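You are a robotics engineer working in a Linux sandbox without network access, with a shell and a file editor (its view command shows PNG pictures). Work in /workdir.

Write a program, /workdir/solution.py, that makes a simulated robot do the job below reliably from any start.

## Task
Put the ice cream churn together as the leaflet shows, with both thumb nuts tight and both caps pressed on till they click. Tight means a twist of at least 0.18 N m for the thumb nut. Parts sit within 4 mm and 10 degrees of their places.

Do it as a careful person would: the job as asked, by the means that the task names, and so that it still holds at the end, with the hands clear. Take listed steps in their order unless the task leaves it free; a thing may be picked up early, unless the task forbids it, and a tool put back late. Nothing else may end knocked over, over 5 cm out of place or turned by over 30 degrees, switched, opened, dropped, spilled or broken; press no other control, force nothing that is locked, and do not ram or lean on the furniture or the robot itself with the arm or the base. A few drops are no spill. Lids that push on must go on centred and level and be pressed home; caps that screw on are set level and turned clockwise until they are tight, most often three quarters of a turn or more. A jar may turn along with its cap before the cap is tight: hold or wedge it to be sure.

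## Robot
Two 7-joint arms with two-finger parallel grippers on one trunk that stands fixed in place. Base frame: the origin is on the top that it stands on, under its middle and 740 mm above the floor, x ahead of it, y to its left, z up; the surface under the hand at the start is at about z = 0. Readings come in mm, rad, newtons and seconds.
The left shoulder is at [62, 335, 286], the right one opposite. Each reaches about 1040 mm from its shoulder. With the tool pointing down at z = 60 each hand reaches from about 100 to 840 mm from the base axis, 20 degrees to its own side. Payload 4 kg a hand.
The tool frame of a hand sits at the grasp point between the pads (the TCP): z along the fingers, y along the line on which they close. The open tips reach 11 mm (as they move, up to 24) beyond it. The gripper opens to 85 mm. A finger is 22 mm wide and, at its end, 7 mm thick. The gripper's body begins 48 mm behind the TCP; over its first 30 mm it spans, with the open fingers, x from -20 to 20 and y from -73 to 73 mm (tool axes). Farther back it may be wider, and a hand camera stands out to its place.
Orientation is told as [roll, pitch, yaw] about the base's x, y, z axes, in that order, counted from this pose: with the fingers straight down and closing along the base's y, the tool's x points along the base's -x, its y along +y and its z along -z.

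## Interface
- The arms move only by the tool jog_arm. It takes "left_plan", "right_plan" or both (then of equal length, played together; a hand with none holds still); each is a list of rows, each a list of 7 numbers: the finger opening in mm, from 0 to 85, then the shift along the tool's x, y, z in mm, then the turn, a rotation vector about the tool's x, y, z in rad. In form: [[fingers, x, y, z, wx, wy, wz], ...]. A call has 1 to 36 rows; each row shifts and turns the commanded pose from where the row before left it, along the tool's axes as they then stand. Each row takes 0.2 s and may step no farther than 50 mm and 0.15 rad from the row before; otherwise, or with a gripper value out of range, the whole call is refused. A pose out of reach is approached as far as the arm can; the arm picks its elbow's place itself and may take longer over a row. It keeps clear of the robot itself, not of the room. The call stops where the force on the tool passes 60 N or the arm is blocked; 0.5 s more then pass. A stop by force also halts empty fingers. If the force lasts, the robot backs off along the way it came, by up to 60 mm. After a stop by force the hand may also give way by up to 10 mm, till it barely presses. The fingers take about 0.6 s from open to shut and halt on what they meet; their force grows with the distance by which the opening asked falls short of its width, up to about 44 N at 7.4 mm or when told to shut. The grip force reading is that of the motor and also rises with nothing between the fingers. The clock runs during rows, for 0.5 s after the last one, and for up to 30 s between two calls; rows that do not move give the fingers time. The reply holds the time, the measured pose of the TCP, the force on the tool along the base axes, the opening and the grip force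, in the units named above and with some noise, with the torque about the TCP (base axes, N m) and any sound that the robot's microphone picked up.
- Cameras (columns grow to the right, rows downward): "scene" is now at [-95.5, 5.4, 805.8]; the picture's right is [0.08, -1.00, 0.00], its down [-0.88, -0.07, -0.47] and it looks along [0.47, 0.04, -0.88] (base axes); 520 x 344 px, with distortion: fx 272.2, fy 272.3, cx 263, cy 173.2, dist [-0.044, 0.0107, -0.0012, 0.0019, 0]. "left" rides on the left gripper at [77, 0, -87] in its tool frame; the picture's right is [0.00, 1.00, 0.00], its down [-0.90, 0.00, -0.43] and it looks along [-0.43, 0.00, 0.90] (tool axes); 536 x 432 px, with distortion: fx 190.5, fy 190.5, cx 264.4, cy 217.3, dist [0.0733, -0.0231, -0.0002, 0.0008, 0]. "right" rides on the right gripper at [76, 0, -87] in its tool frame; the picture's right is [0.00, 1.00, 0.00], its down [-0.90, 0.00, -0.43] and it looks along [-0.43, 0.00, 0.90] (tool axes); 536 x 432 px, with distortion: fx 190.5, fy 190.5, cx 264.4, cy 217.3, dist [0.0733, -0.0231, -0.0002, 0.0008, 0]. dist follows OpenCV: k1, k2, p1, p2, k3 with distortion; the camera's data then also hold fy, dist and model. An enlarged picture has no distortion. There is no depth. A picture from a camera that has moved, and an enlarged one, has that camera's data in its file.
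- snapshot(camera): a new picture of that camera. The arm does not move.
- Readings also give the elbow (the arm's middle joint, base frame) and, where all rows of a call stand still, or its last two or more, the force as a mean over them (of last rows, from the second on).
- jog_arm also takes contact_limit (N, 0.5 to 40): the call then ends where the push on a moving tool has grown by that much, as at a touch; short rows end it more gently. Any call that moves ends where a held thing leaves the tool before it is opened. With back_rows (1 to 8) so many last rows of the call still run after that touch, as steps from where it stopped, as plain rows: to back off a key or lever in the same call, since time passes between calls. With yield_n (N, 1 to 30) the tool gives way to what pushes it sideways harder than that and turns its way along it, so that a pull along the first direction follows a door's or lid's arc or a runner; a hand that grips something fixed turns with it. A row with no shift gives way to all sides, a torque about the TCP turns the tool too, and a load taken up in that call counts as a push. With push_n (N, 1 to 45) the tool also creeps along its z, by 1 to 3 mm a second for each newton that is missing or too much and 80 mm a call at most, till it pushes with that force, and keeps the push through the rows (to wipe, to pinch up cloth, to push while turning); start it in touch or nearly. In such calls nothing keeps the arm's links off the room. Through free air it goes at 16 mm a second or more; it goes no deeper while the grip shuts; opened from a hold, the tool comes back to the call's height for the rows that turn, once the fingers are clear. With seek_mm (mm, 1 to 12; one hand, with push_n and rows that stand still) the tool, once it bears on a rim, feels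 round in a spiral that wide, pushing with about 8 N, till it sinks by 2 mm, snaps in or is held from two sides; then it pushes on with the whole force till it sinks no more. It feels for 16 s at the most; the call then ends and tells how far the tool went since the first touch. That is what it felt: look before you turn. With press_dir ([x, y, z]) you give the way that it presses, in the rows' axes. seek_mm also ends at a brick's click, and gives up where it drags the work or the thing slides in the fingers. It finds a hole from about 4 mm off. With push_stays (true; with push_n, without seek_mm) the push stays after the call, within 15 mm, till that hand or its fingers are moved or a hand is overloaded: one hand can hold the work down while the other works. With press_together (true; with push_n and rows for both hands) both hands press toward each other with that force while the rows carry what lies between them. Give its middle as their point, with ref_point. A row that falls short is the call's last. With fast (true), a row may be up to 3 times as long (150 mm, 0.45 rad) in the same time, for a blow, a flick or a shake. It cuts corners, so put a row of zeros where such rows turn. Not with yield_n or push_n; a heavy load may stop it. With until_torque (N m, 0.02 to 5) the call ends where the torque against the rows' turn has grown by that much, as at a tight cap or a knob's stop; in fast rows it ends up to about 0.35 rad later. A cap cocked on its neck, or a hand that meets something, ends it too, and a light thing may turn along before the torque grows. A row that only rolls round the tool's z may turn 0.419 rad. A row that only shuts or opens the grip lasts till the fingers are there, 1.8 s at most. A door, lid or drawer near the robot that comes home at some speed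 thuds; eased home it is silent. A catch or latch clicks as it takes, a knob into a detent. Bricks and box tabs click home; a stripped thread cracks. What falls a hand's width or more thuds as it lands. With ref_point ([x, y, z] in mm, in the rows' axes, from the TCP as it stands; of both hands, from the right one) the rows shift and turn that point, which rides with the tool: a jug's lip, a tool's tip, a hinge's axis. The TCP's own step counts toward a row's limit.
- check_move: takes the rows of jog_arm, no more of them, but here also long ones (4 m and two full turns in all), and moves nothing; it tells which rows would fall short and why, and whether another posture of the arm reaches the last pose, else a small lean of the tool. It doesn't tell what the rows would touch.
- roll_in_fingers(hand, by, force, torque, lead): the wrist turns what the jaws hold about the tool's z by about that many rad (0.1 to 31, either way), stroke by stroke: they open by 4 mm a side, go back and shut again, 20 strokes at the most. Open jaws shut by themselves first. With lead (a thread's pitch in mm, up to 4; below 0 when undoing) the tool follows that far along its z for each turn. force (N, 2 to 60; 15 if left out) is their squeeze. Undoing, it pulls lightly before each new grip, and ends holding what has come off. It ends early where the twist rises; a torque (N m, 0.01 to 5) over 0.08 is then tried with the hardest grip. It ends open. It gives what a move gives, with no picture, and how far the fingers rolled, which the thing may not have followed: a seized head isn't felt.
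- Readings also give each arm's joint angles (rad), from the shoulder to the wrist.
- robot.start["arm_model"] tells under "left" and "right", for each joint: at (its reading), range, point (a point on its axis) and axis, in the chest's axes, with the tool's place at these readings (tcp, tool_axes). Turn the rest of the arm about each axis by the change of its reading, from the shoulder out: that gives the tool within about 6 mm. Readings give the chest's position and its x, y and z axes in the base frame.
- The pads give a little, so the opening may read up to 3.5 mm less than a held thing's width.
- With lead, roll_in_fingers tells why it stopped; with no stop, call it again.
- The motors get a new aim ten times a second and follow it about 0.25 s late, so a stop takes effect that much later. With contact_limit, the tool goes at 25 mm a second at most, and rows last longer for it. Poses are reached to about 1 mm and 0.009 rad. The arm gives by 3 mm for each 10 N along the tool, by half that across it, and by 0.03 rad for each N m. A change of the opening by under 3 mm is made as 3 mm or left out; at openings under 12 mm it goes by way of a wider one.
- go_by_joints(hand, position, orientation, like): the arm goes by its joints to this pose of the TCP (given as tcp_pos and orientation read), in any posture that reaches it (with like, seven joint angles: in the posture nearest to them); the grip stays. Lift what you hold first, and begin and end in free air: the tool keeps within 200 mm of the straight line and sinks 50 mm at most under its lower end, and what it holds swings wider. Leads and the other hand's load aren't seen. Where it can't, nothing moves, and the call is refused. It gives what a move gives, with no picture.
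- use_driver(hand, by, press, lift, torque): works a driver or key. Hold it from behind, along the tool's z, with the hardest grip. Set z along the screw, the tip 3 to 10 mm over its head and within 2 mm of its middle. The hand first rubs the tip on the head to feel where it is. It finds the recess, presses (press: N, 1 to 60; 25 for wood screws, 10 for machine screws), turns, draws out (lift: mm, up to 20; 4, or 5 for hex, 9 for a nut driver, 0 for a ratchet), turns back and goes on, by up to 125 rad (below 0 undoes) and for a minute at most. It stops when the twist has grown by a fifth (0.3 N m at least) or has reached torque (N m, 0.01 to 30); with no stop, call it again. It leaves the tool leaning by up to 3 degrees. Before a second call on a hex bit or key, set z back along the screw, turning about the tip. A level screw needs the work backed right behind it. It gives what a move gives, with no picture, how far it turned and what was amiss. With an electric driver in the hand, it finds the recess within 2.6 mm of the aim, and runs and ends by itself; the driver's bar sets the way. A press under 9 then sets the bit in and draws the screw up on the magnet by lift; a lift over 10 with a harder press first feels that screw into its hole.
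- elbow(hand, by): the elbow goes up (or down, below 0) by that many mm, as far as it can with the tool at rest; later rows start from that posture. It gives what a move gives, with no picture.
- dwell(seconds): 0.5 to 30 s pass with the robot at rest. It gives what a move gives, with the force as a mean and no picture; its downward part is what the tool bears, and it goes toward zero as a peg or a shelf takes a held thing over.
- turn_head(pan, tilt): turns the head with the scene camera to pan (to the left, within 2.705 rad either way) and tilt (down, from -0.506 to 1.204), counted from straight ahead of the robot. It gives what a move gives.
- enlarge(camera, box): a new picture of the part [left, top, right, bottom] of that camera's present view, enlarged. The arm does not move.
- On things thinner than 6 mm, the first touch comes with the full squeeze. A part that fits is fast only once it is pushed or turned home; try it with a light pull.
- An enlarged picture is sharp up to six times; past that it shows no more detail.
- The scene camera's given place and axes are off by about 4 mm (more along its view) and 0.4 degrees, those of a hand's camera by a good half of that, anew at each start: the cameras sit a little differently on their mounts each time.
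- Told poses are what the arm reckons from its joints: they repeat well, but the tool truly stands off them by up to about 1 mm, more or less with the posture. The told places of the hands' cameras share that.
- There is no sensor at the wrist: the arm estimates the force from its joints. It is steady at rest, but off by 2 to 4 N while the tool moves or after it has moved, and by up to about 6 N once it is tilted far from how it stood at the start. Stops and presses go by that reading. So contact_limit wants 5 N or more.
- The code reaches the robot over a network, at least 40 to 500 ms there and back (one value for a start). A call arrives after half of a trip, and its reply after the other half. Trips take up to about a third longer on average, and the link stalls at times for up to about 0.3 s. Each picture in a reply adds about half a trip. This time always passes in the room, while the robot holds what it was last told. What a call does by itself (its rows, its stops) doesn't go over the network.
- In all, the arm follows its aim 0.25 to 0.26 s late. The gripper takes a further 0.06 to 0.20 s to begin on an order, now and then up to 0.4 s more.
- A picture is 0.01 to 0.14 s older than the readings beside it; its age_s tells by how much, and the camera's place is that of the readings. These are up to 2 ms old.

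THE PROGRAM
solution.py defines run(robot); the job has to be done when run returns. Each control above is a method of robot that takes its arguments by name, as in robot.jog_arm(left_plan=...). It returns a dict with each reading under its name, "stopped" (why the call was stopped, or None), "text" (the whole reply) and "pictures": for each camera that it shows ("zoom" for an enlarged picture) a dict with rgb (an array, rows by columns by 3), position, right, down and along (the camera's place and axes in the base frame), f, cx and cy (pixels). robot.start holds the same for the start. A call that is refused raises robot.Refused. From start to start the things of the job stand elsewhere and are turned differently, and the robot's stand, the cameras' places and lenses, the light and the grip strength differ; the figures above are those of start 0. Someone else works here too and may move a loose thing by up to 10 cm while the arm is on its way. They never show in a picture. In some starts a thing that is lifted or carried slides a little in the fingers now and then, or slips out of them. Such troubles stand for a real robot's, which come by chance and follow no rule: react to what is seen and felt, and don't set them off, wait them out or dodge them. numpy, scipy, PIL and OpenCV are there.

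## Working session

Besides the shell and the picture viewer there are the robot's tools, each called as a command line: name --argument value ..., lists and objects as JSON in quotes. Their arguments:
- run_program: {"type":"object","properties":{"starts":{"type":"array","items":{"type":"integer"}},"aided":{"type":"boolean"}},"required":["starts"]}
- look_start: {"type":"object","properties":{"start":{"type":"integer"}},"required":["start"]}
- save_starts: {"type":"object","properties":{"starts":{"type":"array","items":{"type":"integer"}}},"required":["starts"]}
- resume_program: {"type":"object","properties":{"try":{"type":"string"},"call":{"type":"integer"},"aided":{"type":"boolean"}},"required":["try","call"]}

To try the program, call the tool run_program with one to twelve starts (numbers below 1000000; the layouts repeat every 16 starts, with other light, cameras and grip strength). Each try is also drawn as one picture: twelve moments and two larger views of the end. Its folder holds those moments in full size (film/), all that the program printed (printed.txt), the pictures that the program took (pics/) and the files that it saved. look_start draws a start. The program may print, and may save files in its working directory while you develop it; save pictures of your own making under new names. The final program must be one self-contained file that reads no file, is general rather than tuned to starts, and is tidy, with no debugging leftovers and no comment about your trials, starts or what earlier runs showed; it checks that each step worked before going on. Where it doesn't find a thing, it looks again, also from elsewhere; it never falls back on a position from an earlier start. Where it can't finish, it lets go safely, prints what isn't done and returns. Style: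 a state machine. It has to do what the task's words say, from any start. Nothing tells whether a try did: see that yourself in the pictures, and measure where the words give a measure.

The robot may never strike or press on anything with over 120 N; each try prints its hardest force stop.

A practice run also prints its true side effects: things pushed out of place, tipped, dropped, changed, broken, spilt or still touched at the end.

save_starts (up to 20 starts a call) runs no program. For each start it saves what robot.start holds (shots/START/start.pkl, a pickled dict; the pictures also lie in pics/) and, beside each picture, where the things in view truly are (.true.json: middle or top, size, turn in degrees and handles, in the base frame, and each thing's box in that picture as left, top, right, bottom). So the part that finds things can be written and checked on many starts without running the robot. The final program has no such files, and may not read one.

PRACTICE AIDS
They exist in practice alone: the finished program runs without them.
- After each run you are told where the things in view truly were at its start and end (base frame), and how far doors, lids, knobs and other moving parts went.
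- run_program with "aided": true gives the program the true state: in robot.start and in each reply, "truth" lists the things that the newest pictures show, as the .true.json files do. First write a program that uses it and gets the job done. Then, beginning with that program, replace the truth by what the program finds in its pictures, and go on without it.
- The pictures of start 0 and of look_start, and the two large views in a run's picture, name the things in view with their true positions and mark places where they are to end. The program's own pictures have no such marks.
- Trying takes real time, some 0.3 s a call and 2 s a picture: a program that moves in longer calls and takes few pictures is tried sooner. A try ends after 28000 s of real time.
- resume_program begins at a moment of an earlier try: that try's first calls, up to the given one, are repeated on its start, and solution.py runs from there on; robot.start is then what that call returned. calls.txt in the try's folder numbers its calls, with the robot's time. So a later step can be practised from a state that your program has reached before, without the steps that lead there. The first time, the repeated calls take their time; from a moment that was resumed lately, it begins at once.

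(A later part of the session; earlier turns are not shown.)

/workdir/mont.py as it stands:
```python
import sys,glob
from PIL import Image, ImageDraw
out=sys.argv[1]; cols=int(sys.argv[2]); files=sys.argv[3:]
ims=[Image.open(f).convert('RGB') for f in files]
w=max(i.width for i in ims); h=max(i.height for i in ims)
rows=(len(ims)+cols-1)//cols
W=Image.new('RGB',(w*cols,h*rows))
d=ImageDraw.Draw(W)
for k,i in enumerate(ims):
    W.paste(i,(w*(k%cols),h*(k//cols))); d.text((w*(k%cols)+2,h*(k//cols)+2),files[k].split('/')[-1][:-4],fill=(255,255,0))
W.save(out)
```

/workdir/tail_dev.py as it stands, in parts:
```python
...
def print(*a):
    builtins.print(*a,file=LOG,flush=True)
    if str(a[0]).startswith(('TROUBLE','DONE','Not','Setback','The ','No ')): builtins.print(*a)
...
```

View /tmp/scr_c.png

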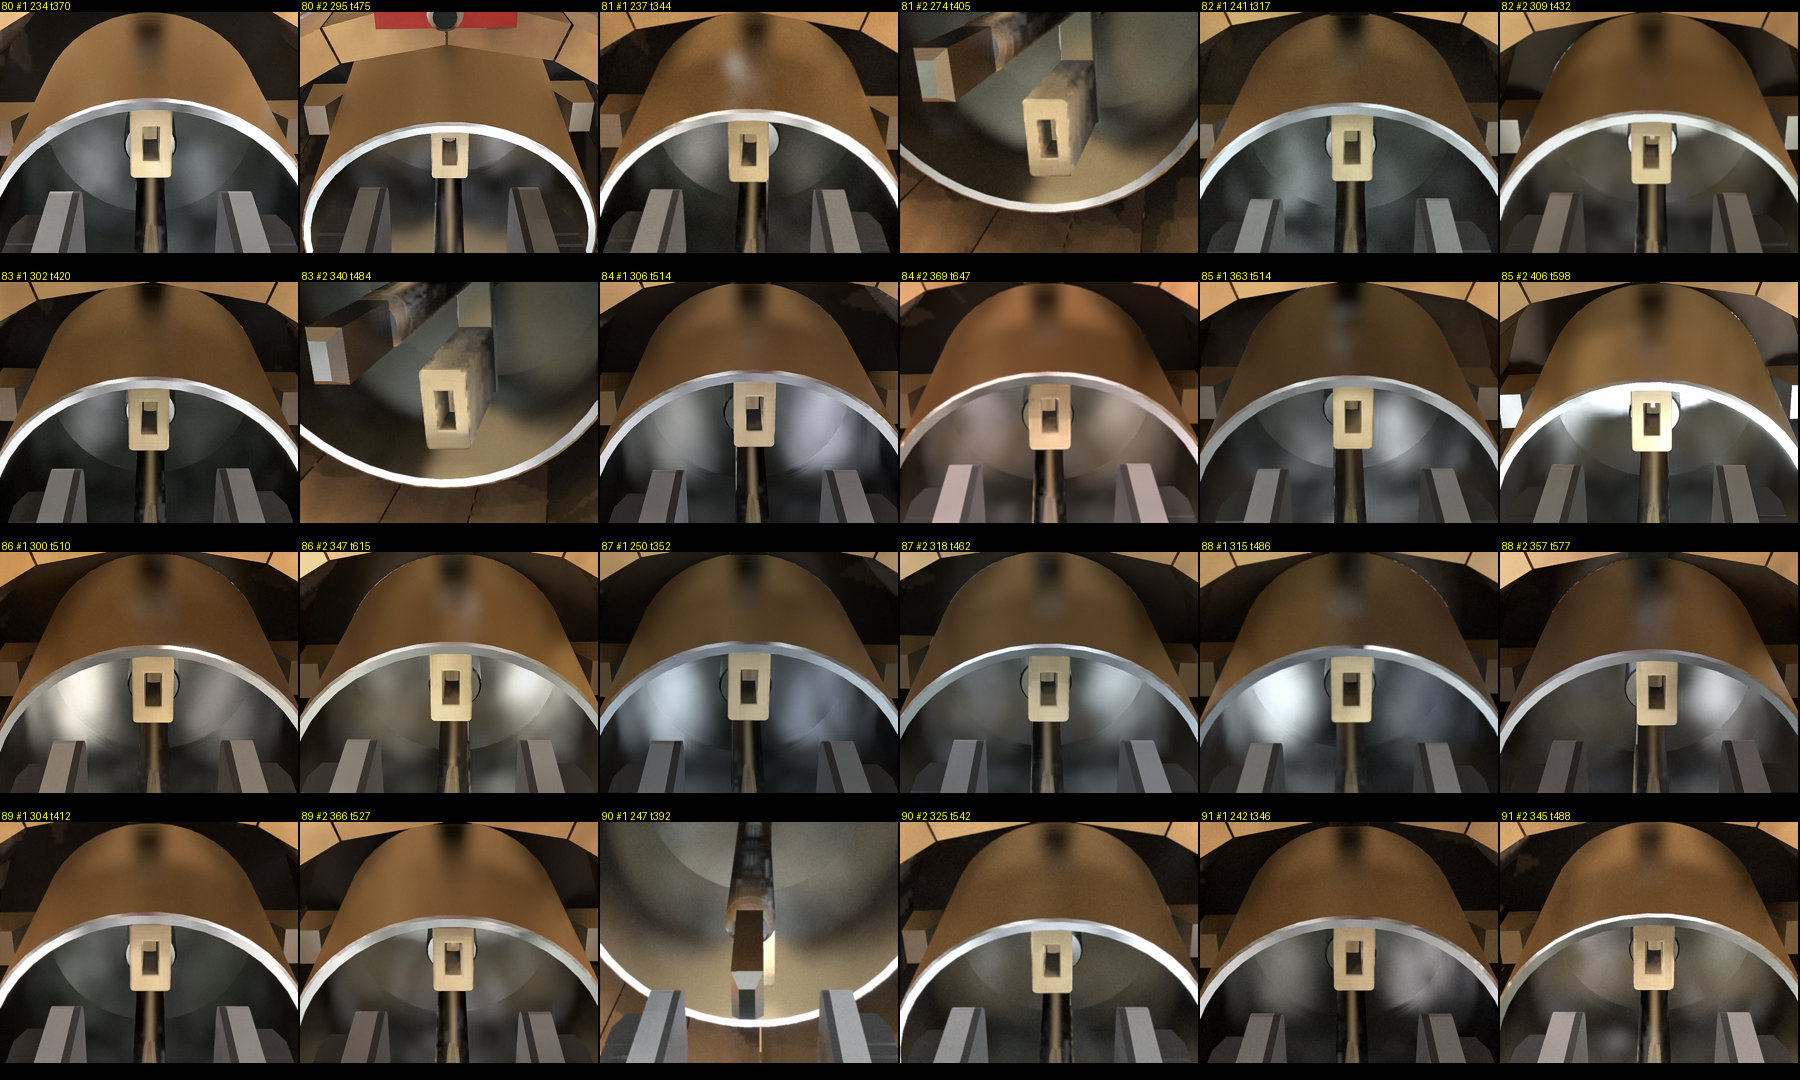

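```bash
cd /workdir && ls runs/055_start90/pics | grep png | awk -F_ '$1>=245 && $1<=325' | tr '\n' ' '; python3 mont.py /tmp/m90.png 3 $(ls runs/055_start90/pics/*_zoom.png | awk -F/ '{split($NF,a,"_"); if (a[1]>=247 && a[1]<=258) print}') runs/055_start90/pics/347_zoom.png
```

```text
247_zoom.png 252_zoom.png 256_zoom.png 264_zoom.png 266_zoom.png 271_zoom.png 278_zoom.png 294_zoom.png 296_zoom.png 302_zoom.png 307_zoom.png 308_zoom.png 315_zoom.png 325_zoom.png 
```

View /tmp/m90.png

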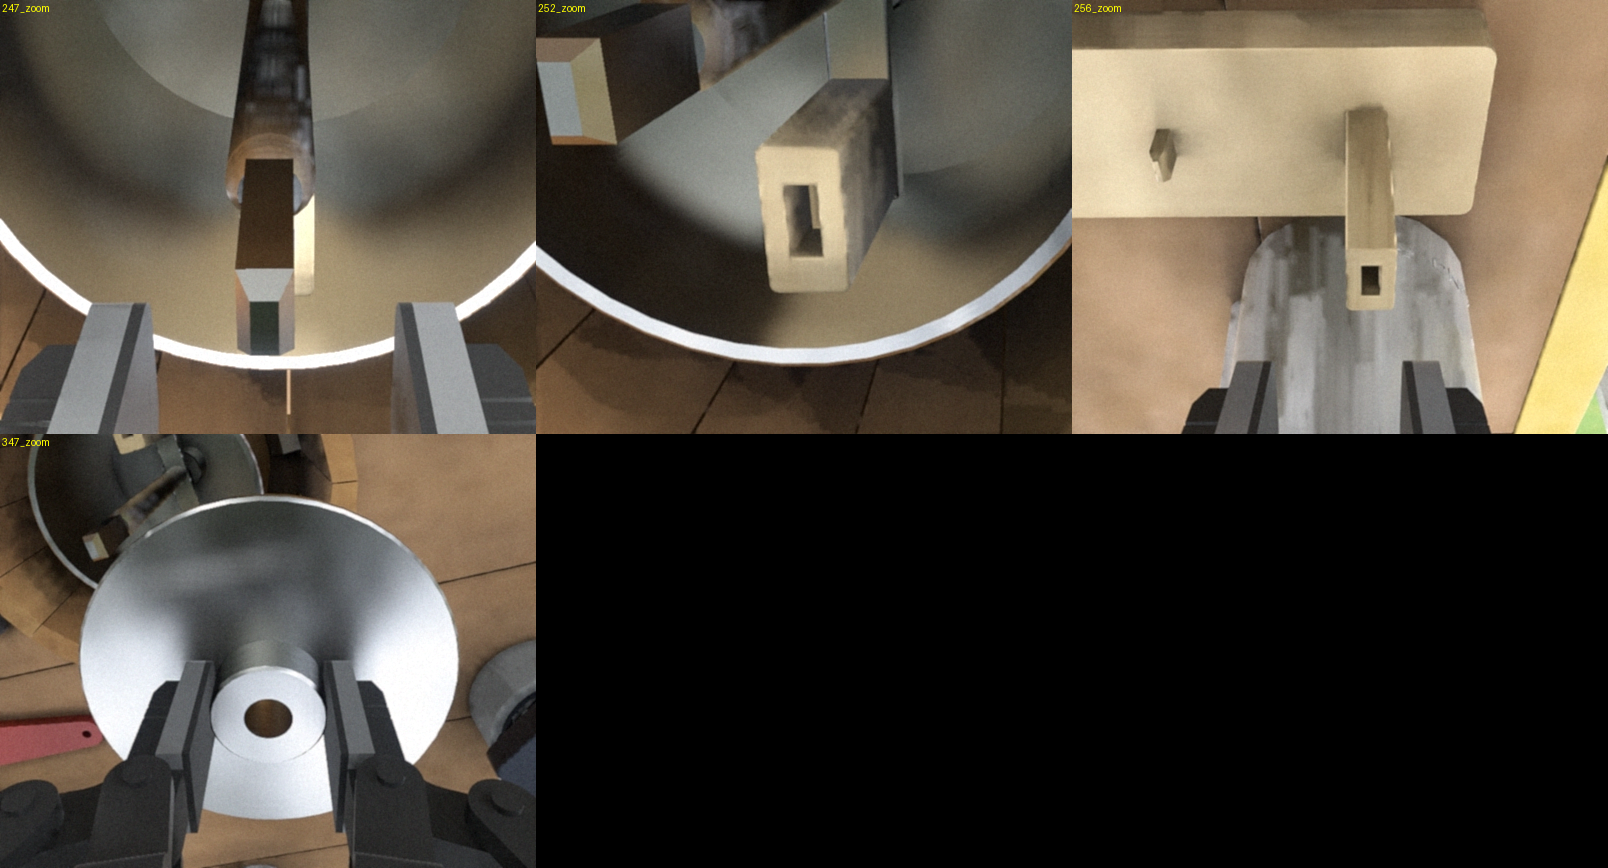

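run_program --starts '[92,93,94,95]'

```text
start 92: the program ran to its end; ended at 1629 s after 676 calls; force stops 0; side effects: none; picture: runs/056_start92/film.png
truly, at the start (base frame, mm): churn tub middle [426.0, 32.0, 81.0], turned -132.0 degrees; cream can middle [235.0, -64.0, 53.0], turned 93.0 degrees; dasher shaft middle [81.0, -81.0, 83.0], turned 45.0 degrees; can lid middle [207.0, 154.0, 13.0], turned 101.0 degrees; wooden scraper middle [198.0, -198.0, 51.0], turned 45.0 degrees; wooden scraper middle [156.0, -156.0, 51.0], turned 45.0 degrees; bridge bar middle [485.0, 401.0, 5.0], turned 36.0 degrees; bearing collar middle [380.0, 305.0, 4.0], turned 46.0 degrees; crank arm middle [682.0, 277.0, 37.0], turned 20.0 degrees; crank grip middle [562.0, 303.0, 25.0], turned -73.0 degrees; thumb nut middle [657.0, 454.0, 8.0], turned 40.0 degrees; thumb nut middle [321.0, 251.0, 8.0], turned 163.0 degrees; shaft cap middle [406.0, 240.0, 9.0], turned 56.0 degrees; grip cap middle [511.0, 270.0, 8.0], turned 174.0 degrees; leaflet middle [290.0, 524.0, 133.0], turned 50.0 degrees
truly, at the end (base frame, mm): churn tub middle [426.0, 32.0, 81.0], turned -133.0 degrees; cream can middle [426.0, 31.0, 65.0], turned 98.0 degrees; dasher shaft middle [426.0, 32.0, 99.0], turned 50.0 degrees; can lid middle [426.0, 32.0, 124.0], turned 75.0 degrees; bridge bar middle [426.0, 32.0, 143.0], turned 47.0 degrees; bearing collar middle [427.0, 32.0, 152.0], turned 44.0 degrees; crank arm middle [448.0, 58.0, 192.0], turned 50.0 degrees; crank grip middle [471.0, 85.0, 193.0], turned -99.0 degrees; thumb nut middle [358.0, -40.0, 156.0], turned -49.0 degrees; thumb nut middle [493.0, 105.0, 156.0], turned 159.0 degrees; shaft cap middle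 [427.0, 33.0, 181.0], turned 62.0 degrees; grip cap middle [471.0, 85.0, 228.0], turned 164.0 degrees; leaflet middle [290.0, 524.0, 133.0], turned 50.0 degrees
The cream can is not where it was.
Setback: it found no way there; nothing moved.
Setback: the collar slipped out of the left hand.
The churn is put together.

start 93: the program ran to its end; ended at 1605 s after 678 calls; force stops 0; side effects: none; picture: runs/056_start93/film.png
truly, at the start (base frame, mm): churn tub middle [364.0, 60.0, 81.0], turned 45.0 degrees; cream can middle [153.0, -13.0, 53.0], turned 66.0 degrees; dasher shaft middle [81.0, -152.0, 83.0], turned 45.0 degrees; can lid middle [311.0, -177.0, 13.0], turned 129.0 degrees; wooden scraper middle [198.0, -269.0, 51.0], turned 45.0 degrees; wooden scraper middle [156.0, -226.0, 51.0], turned 45.0 degrees; bridge bar middle [553.0, 294.0, 5.0], turned 37.0 degrees; bearing collar middle [639.0, 180.0, 4.0], turned -157.0 degrees; crank arm middle [744.0, 293.0, 37.0], turned 31.0 degrees; crank grip middle [572.0, 206.0, 25.0], turned 173.0 degrees; thumb nut middle [329.0, 197.0, 8.0], turned -61.0 degrees; thumb nut middle [727.0, 174.0, 8.0], turned -55.0 degrees; shaft cap middle [627.0, 276.0, 9.0], turned -37.0 degrees; grip cap middle [549.0, 43.0, 8.0], turned -143.0 degrees; leaflet middle [403.0, 499.0, 133.0], turned 60.0 degrees
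truly, at the end (base frame, mm): churn tub middle [363.0, 60.0, 81.0], turned 45.0 degrees; cream can middle [362.0, 60.0, 65.0], turned 95.0 degrees; dasher shaft middle [362.0, 60.0, 99.0], turned -132.0 degrees; can lid middle [363.0, 60.0, 124.0], turned 158.0 degrees; bridge bar middle [364.0, 60.0, 143.0], turned 45.0 degrees; bearing collar middle [362.0, 60.0, 152.0], turned 156.0 degrees; crank arm middle [384.0, 84.0, 192.0], turned 48.0 degrees; crank grip middle [406.0, 109.0, 194.0], turned 160.0 degrees; thumb nut middle [293.0, -10.0, 156.0], turned -94.0 degrees; thumb nut middle [433.0, 130.0, 156.0], turned -77.0 degrees; shaft cap middle [362.0, 60.0, 181.0], turned -79.0 degrees; grip cap middle [407.0, 111.0, 228.0], turned -127.0 degrees; leaflet middle [403.0, 499.0, 133.0], turned 60.0 degrees
The scraper did not go in.
Setback: the collar is no longer where it was.
The churn is put together.

start 94: the program ran to its end; ended at 1487 s after 648 calls; force stops 0; side effects: none; picture: runs/056_start94/film.png
truly, at the start (base frame, mm): churn tub middle [392.0, 53.0, 81.0], turned 53.0 degrees; cream can middle [142.0, 63.0, 53.0], turned -68.0 degrees; dasher shaft middle [81.0, -152.0, 83.0], turned 45.0 degrees; can lid middle [247.0, -80.0, 13.0], turned -39.0 degrees; wooden scraper middle [198.0, -269.0, 51.0], turned 45.0 degrees; wooden scraper middle [156.0, -226.0, 51.0], turned 45.0 degrees; bridge bar middle [369.0, 256.0, 5.0], turned 51.0 degrees; bearing collar middle [518.0, 146.0, 4.0], turned -30.0 degrees; crank arm middle [450.0, -110.0, 37.0], turned 12.0 degrees; crank grip middle [597.0, 443.0, 25.0], turned -33.0 degrees; thumb nut middle [518.0, -43.0, 8.0], turned -20.0 degrees; thumb nut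 middle [583.0, 129.0, 8.0], turned 111.0 degrees; shaft cap middle [747.0, 230.0, 9.0], turned -81.0 degrees; grip cap middle [481.0, 199.0, 8.0], turned -41.0 degrees; leaflet middle [369.0, 497.0, 133.0], turned 44.0 degrees
truly, at the end (base frame, mm): churn tub middle [392.0, 53.0, 81.0], turned 52.0 degrees; cream can middle [393.0, 53.0, 65.0], turned -76.0 degrees; can lid middle [393.0, 53.0, 124.0], turned 30.0 degrees; bridge bar middle [392.0, 53.0, 143.0], turned -128.0 degrees; bearing collar middle [393.0, 53.0, 152.0], turned -127.0 degrees; crank arm middle [373.0, 29.0, 193.0], turned -128.0 degrees; crank grip middle [351.0, 2.0, 194.0], turned -84.0 degrees; thumb nut middle [332.0, -26.0, 156.0], turned -29.0 degrees; thumb nut middle [452.0, 131.0, 156.0], turned 102.0 degrees; shaft cap middle [393.0, 54.0, 181.0], turned -133.0 degrees; grip cap middle [351.0, 1.0, 228.0], turned -64.0 degrees; leaflet middle [369.0, 497.0, 133.0], turned 44.0 degrees
Setback: the grip cap is no longer where it was.
The churn is put together.

start 95: the program ran to its end; ended at 1380 s after 638 calls; force stops 0; side effects: none; picture: runs/056_start95/film.png
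truly, at the start (base frame, mm): churn tub middle [432.0, 55.0, 81.0], turned -139.0 degrees; cream can middle [200.0, 100.0, 53.0], turned 66.0 degrees; dasher shaft middle [81.0, -81.0, 83.0], turned 45.0 degrees; can lid middle [264.0, -70.0, 13.0], turned -154.0 degrees; wooden scraper middle [198.0, -198.0, 51.0], turned 45.0 degrees; wooden scraper middle [156.0, -156.0, 51.0], turned 45.0 degrees; bridge bar middle [456.0, 425.0, 5.0], turned -149.0 degrees; bearing collar middle [531.0, 334.0, 4.0], turned -106.0 degrees; crank arm middle [735.0, 514.0, 37.0], turned 131.0 degrees; crank grip middle [692.0, 241.0, 25.0], turned 15.0 degrees; thumb nut middle [492.0, 294.0, 8.0], turned -87.0 degrees; thumb nut middle [626.0, 294.0, 8.0], turned 12.0 degrees; shaft cap middle [321.0, 197.0, 9.0], turned -45.0 degrees; grip cap middle [762.0, 340.0, 8.0], turned -25.0 degrees; leaflet middle [291.0, 512.0, 133.0], turned 43.0 degrees
truly, at the end (base frame, mm): churn tub middle [432.0, 55.0, 81.0], turned -139.0 degrees; cream can middle [433.0, 56.0, 65.0], turned 32.0 degrees; dasher shaft middle [433.0, 56.0, 99.0], turned 39.0 degrees; can lid middle [433.0, 55.0, 124.0], turned -87.0 degrees; wooden scraper middle [458.0, 76.0, 78.0], turned 39.0 degrees; wooden scraper middle [408.0, 36.0, 79.0], turned -142.0 degrees; bridge bar middle [433.0, 55.0, 143.0], turned -140.0 degrees; bearing collar middle [433.0, 56.0, 152.0], turned 173.0 degrees; crank arm middle [408.0, 37.0, 193.0], turned -141.0 degrees; crank grip middle [380.0, 15.0, 195.0], turned -21.0 degrees; thumb nut middle [508.0, 119.0, 156.0], turned -110.0 degrees; thumb nut middle [357.0, -9.0, 156.0], turned -53.0 degrees; shaft cap middle [433.0, 57.0, 181.0], turned -81.0 degrees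; grip cap middle [380.0, 15.0, 228.0], turned -77.0 degrees; leaflet middle [291.0, 512.0, 133.0], turned 43.0 degrees
Setback: the lid slipped out of the left hand.
The churn is put together.
```

```bash
cd /workdir && cat > /tmp/insp4.py <<'E'
import re,sys,glob,os
from PIL import Image, ImageDraw
W=Image.new('RGB',(9*200,8*190)); dr=ImageDraw.Draw(W)
for r,n in enumerate(range(92,96)):
    d=f'runs/056_start{n}'
    calls=[l.split() for l in open(d+'/calls.txt') if re.match(r'\d+ ',l)]
    t=[float(c[1]) for c in calls]; nm=[c[3] for c in calls]
    pics=sorted(glob.glob(d+'/pics/*_zoom.png'),key=lambda p:int(os.path.basename(p).split('_')[0]))
    en=[i for i in range(len(calls)) if nm[i]=='enlarge']
    sel=[k for k,i in enumerate(en) if i>6 and nm[i-5:i]==['jog_arm']*5 and 0.9<t[i-4]-t[i-5]<2.2][:9]
    for c,k in enumerate(sel):
        for j in (0,1):
            im=Image.open(pics[k+j]).convert('RGB'); im.thumbnail((198,175)); y=(2*r+j)*190
            W.paste(im,(c*200,y+12)); dr.text((c*200+2,y),f'{n} {os.path.basename(pics[k+j])[:3]} t{t[en[k+j]]:.0f}',fill=(255,255,0))
W.save('/tmp/scr_d.png')
ims=[Image.open(f'runs/056_start{n}/film.png').convert('RGB') for n in range(92,96)]
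print([i.size for i in ims])
E
python3 /tmp/insp4.py; md5sum solution.py runs/056_start92/solution.py runs/055_start80/solution.py; for n in 80 81 82 83 84 85 86 87 88 89 90 91; do echo "$n: $(tr '\n' '|' < runs/055_start$n/printed.txt)"; done; for n in 92 93 94 95; do echo "$n: $(tr '\n' '|' < runs/056_start$n/printed.txt)"; done
```

```text
[(1280, 1000), (1280, 1000), (1280, 1000), (1280, 1000)]
e4936f6d04bbb025ee0607720c49c117  solution.py
e4936f6d04bbb025ee0607720c49c117  runs/056_start92/solution.py
e4936f6d04bbb025ee0607720c49c117  runs/055_start80/solution.py
80: The scraper did not go in.|Setback: the thumb nut is no longer where it was.|The churn is put together.|
81: The churn is put together.|
82: Setback: the bridge is no longer where it was.|The churn is put together.|
83: The churn is put together.|
84: The churn is put together.|
85: Setback: the bridge slipped out of the left hand.|Setback: the thumb nut is no longer where it was.|The churn is put together.|
86: The churn is put together.|
87: The scraper did not go in.|Setback: the bridge slipped out of the left hand.|The churn is put together.|
88: The churn is put together.|
89: Setback: the lid slipped out of the right hand.|Setback: the thumb nut is no longer where it was.|The churn is put together.|
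90: Setback: the grip cap is no longer where it was.|The churn is put together.|
91: Setback: the scraper slipped out of the left hand.|The scraper did not go in.|The churn is put together.|
92: The cream can is not where it was.|Setback: it found no way there; nothing moved.|Setback: the collar slipped out of the left hand.|The churn is put together.|
93: The scraper did not go in.|Setback: the collar is no longer where it was.|The churn is put together.|
94: Setback: the grip cap is no longer where it was.|The churn is put together.|
95: Setback: the lid slipped out of the left hand.|The churn is put together.|
```

View /tmp/scr_d.png

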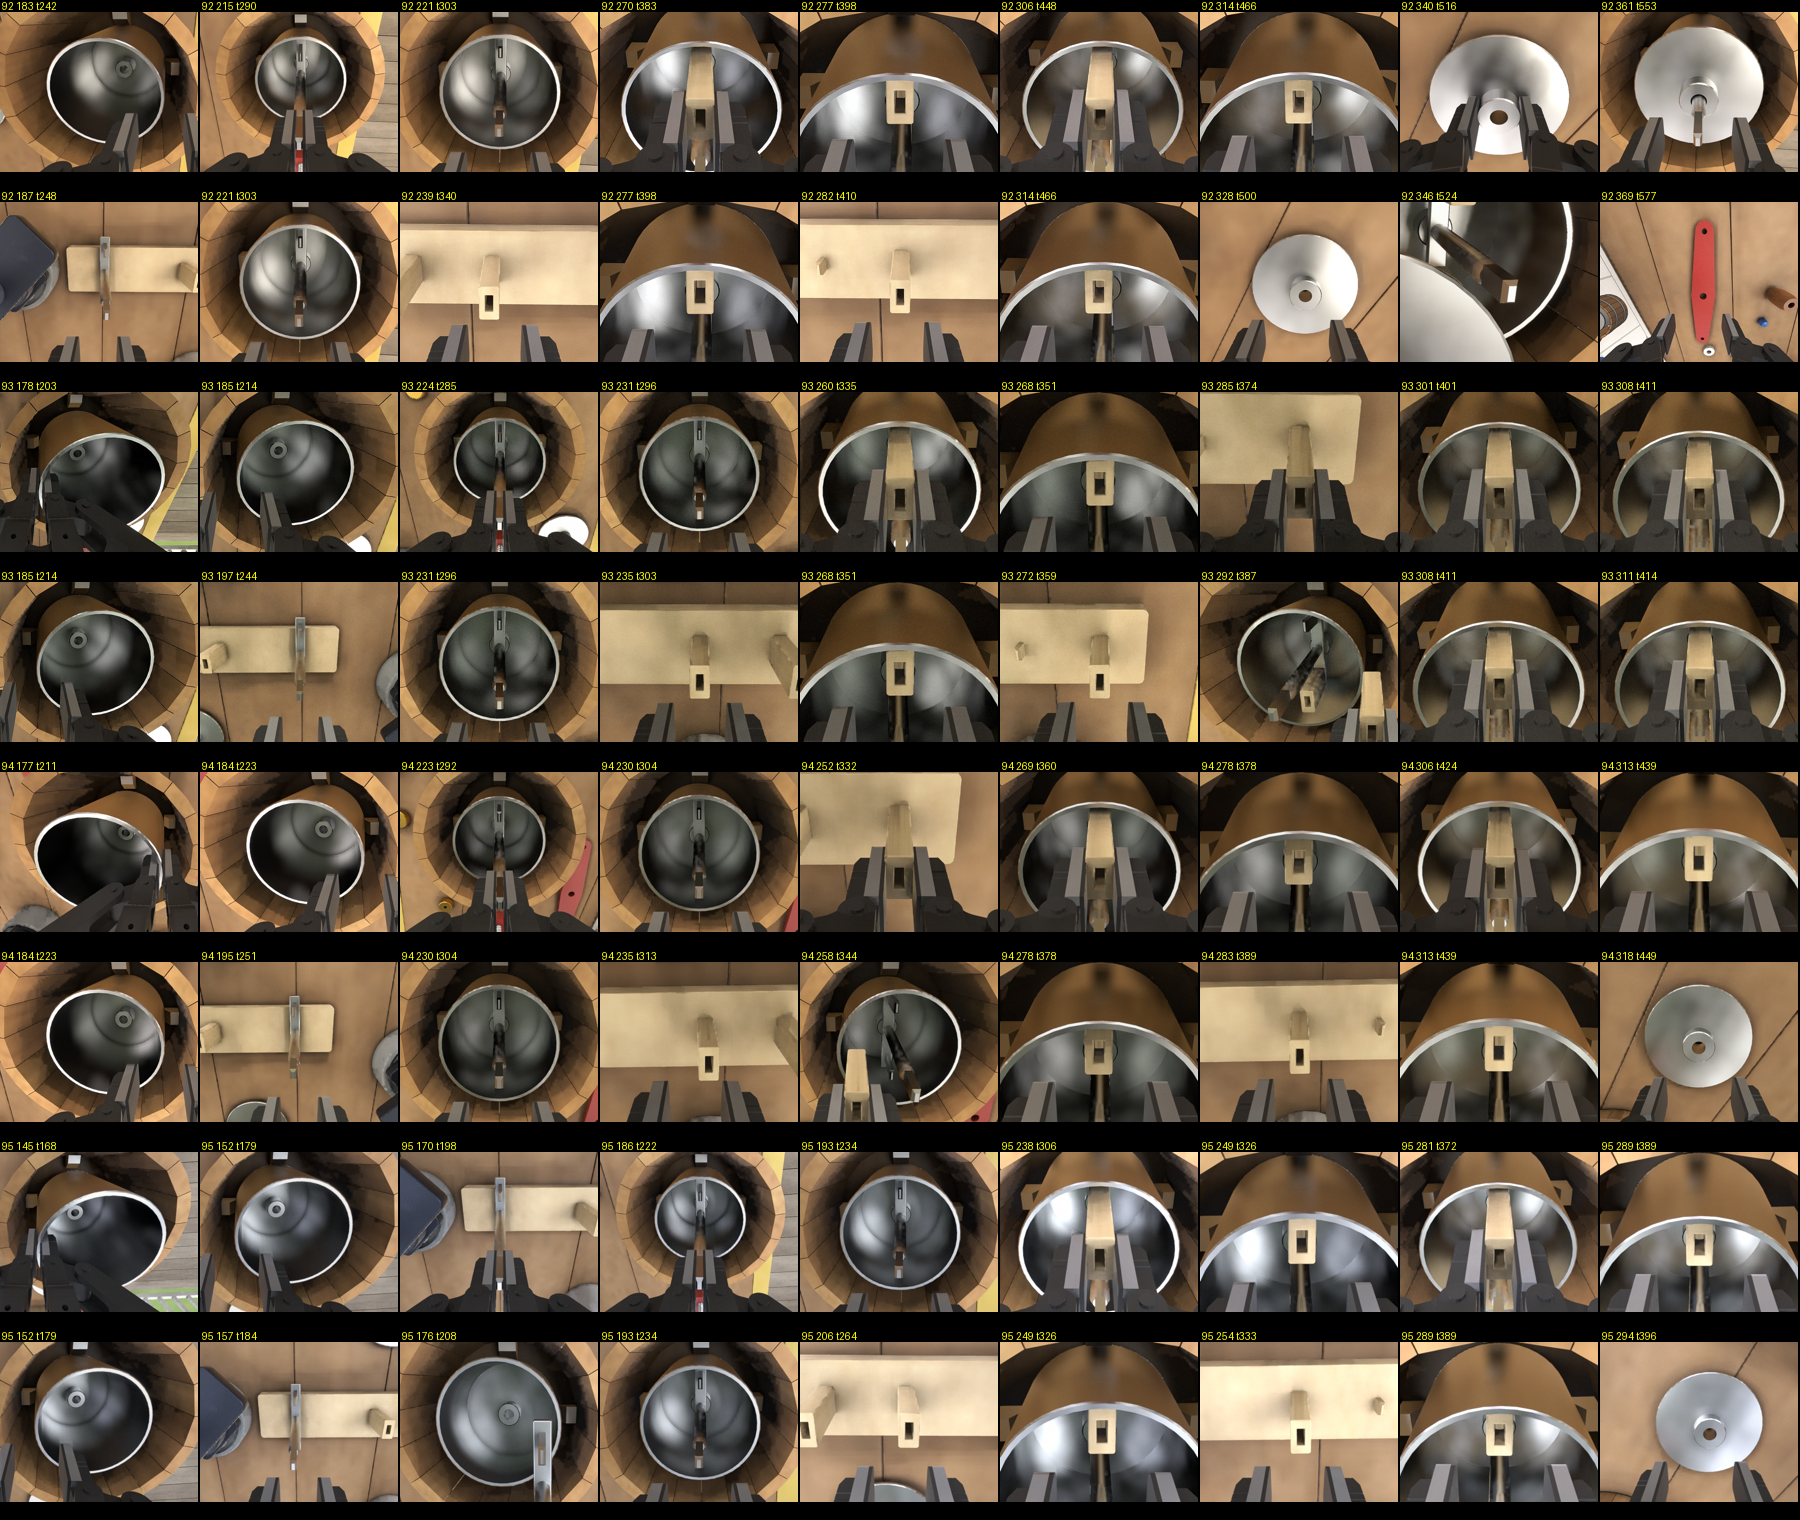

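View /workdir/runs/056_start92/film.png

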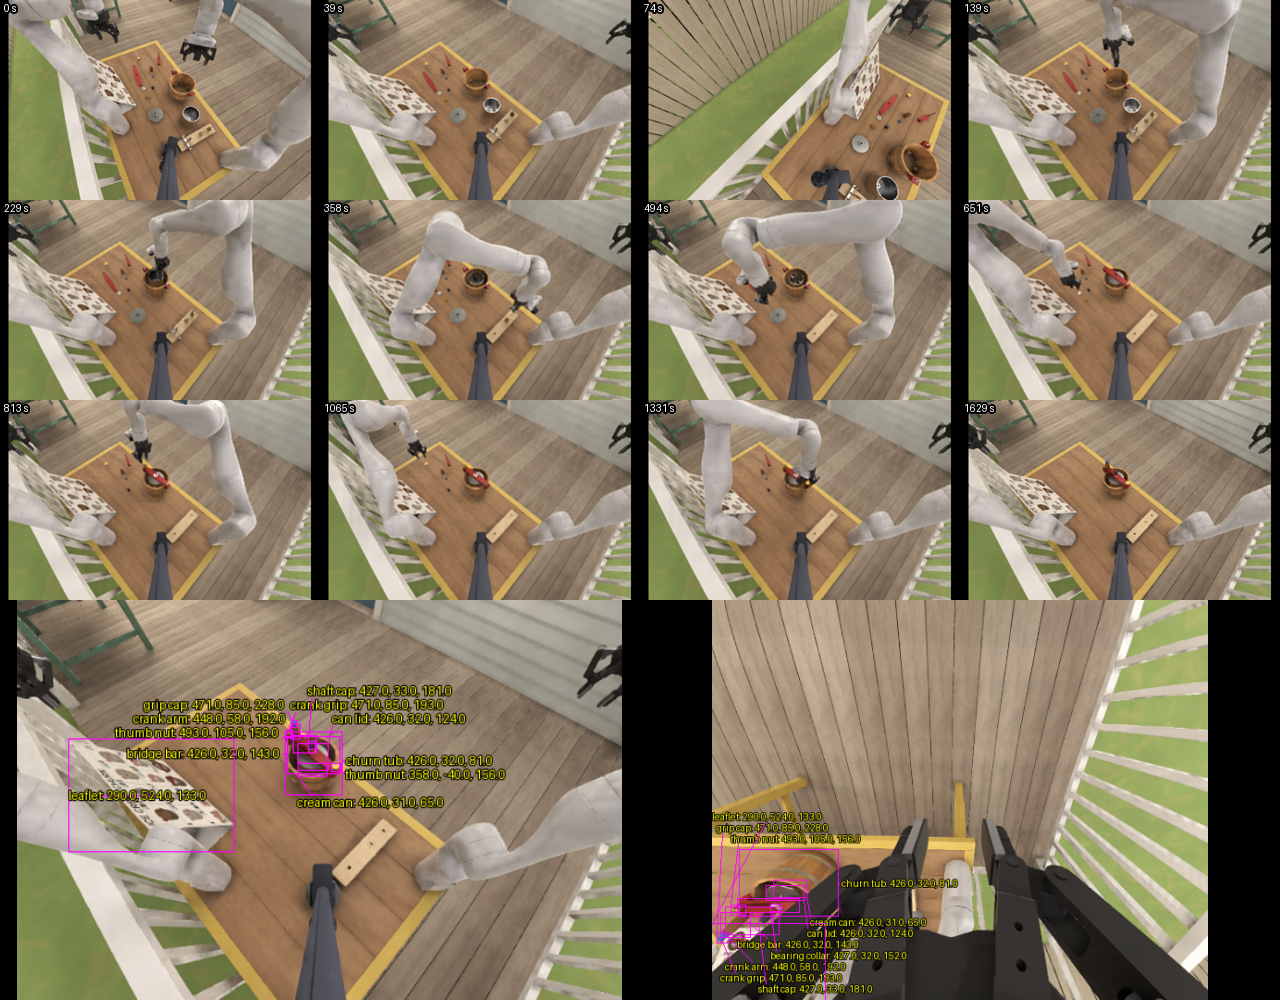

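```bash
cd /workdir && python3 mont.py /tmp/m93.png 4 $(ls runs/056_start93/pics/*_zoom.png | awk -F/ '{split($NF,a,"_"); if (a[1]>=311 && a[1]<=375) print}' | head -12); python3 lint.py 2>&1 | tail -5; md5sum solution.py
```

```text
unknown attrs []
unused attrs []
unused globals ['run']
long lines [] lines 2259
e4936f6d04bbb025ee0607720c49c117  solution.py
```

View /tmp/m93.png

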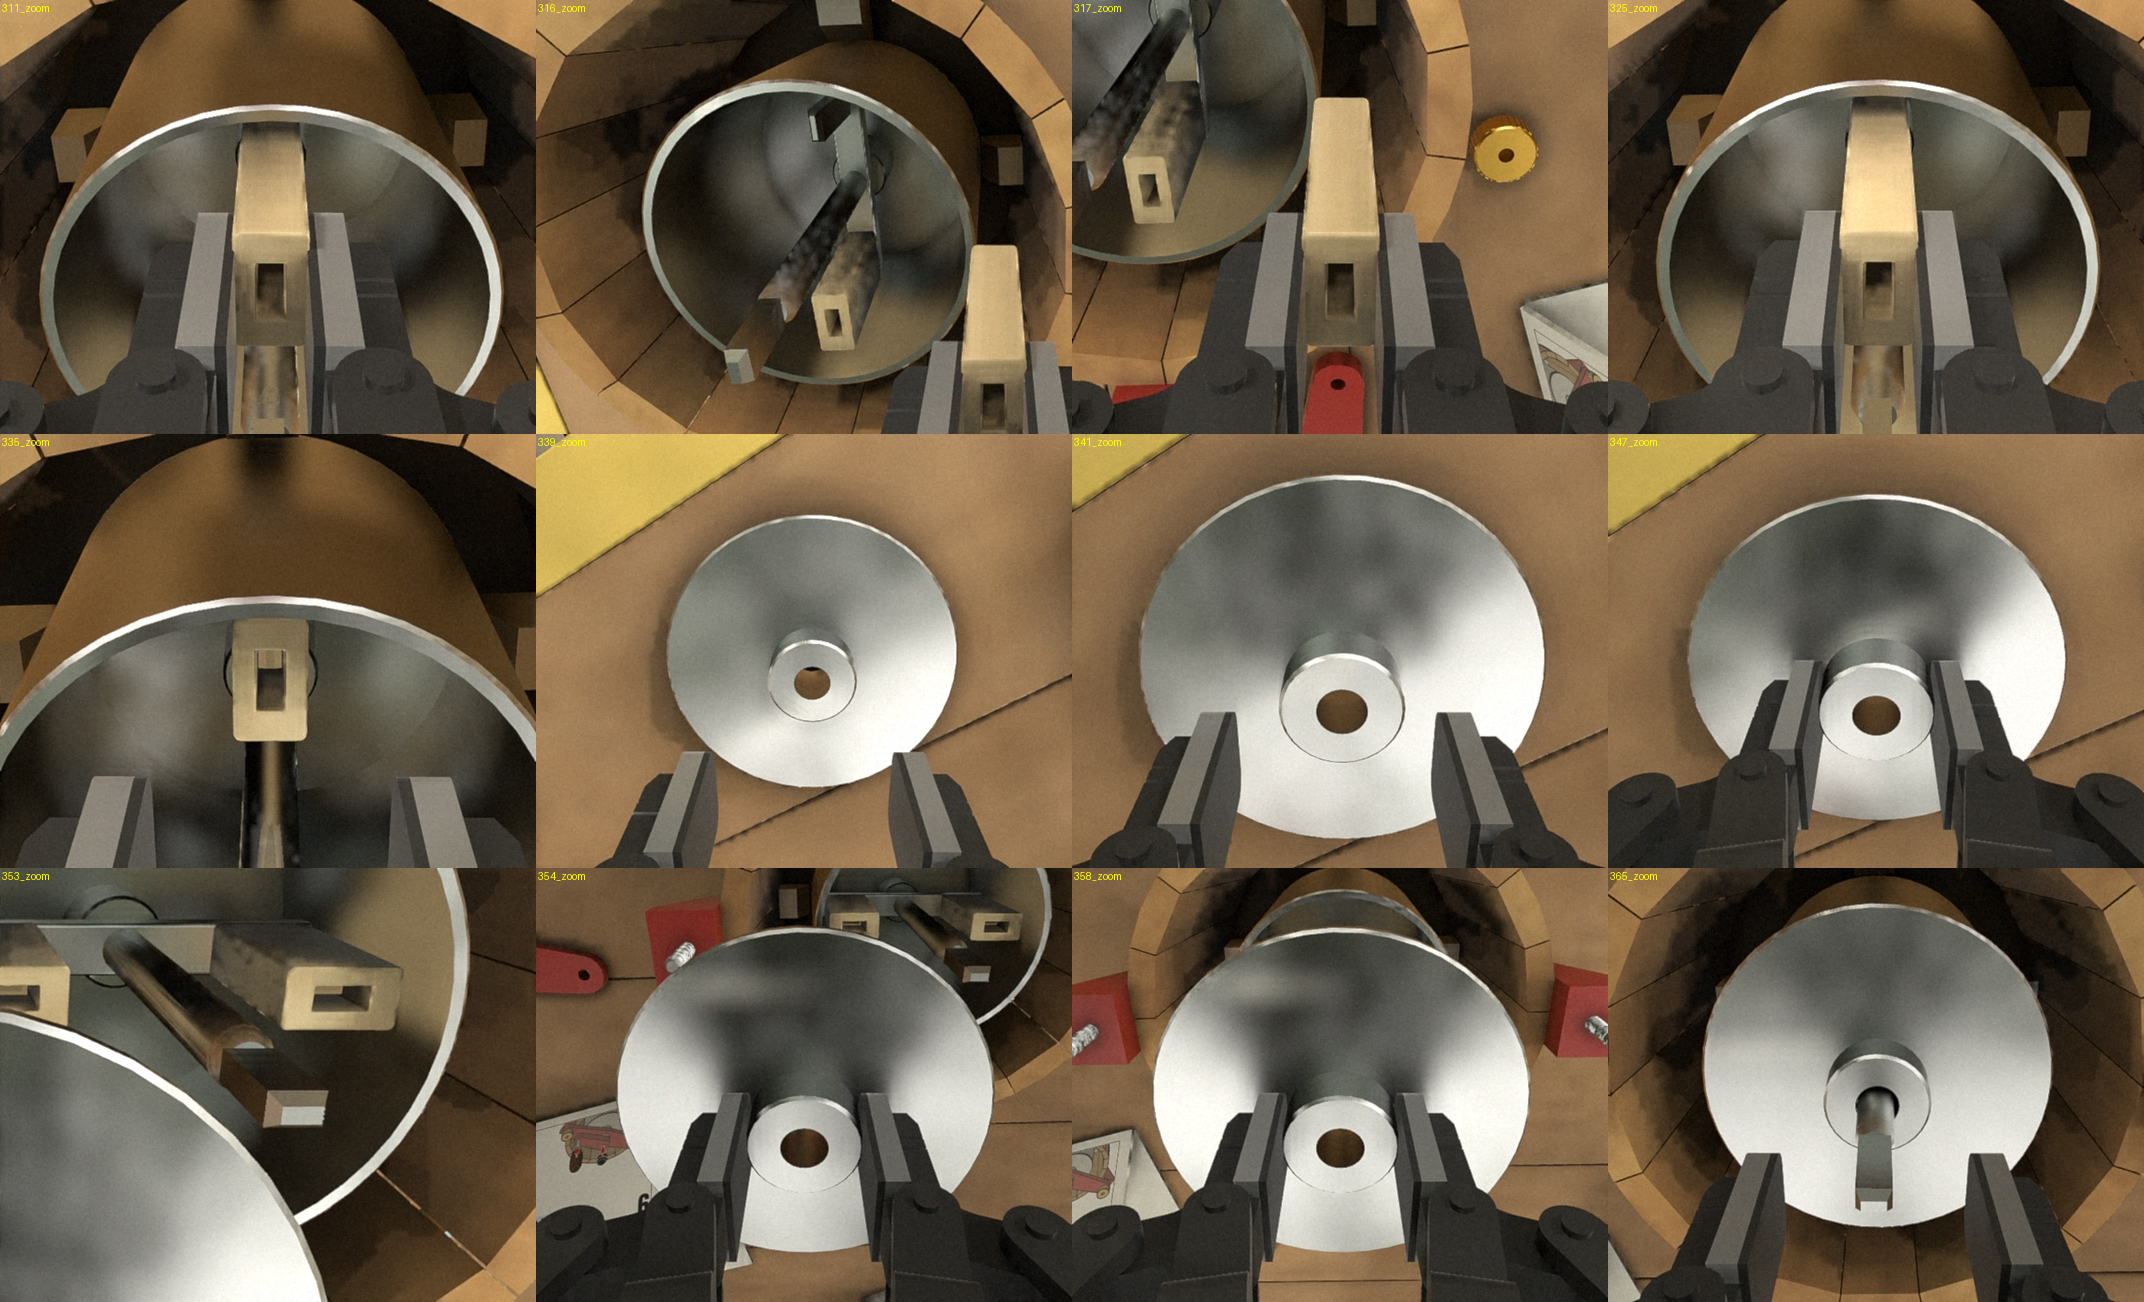

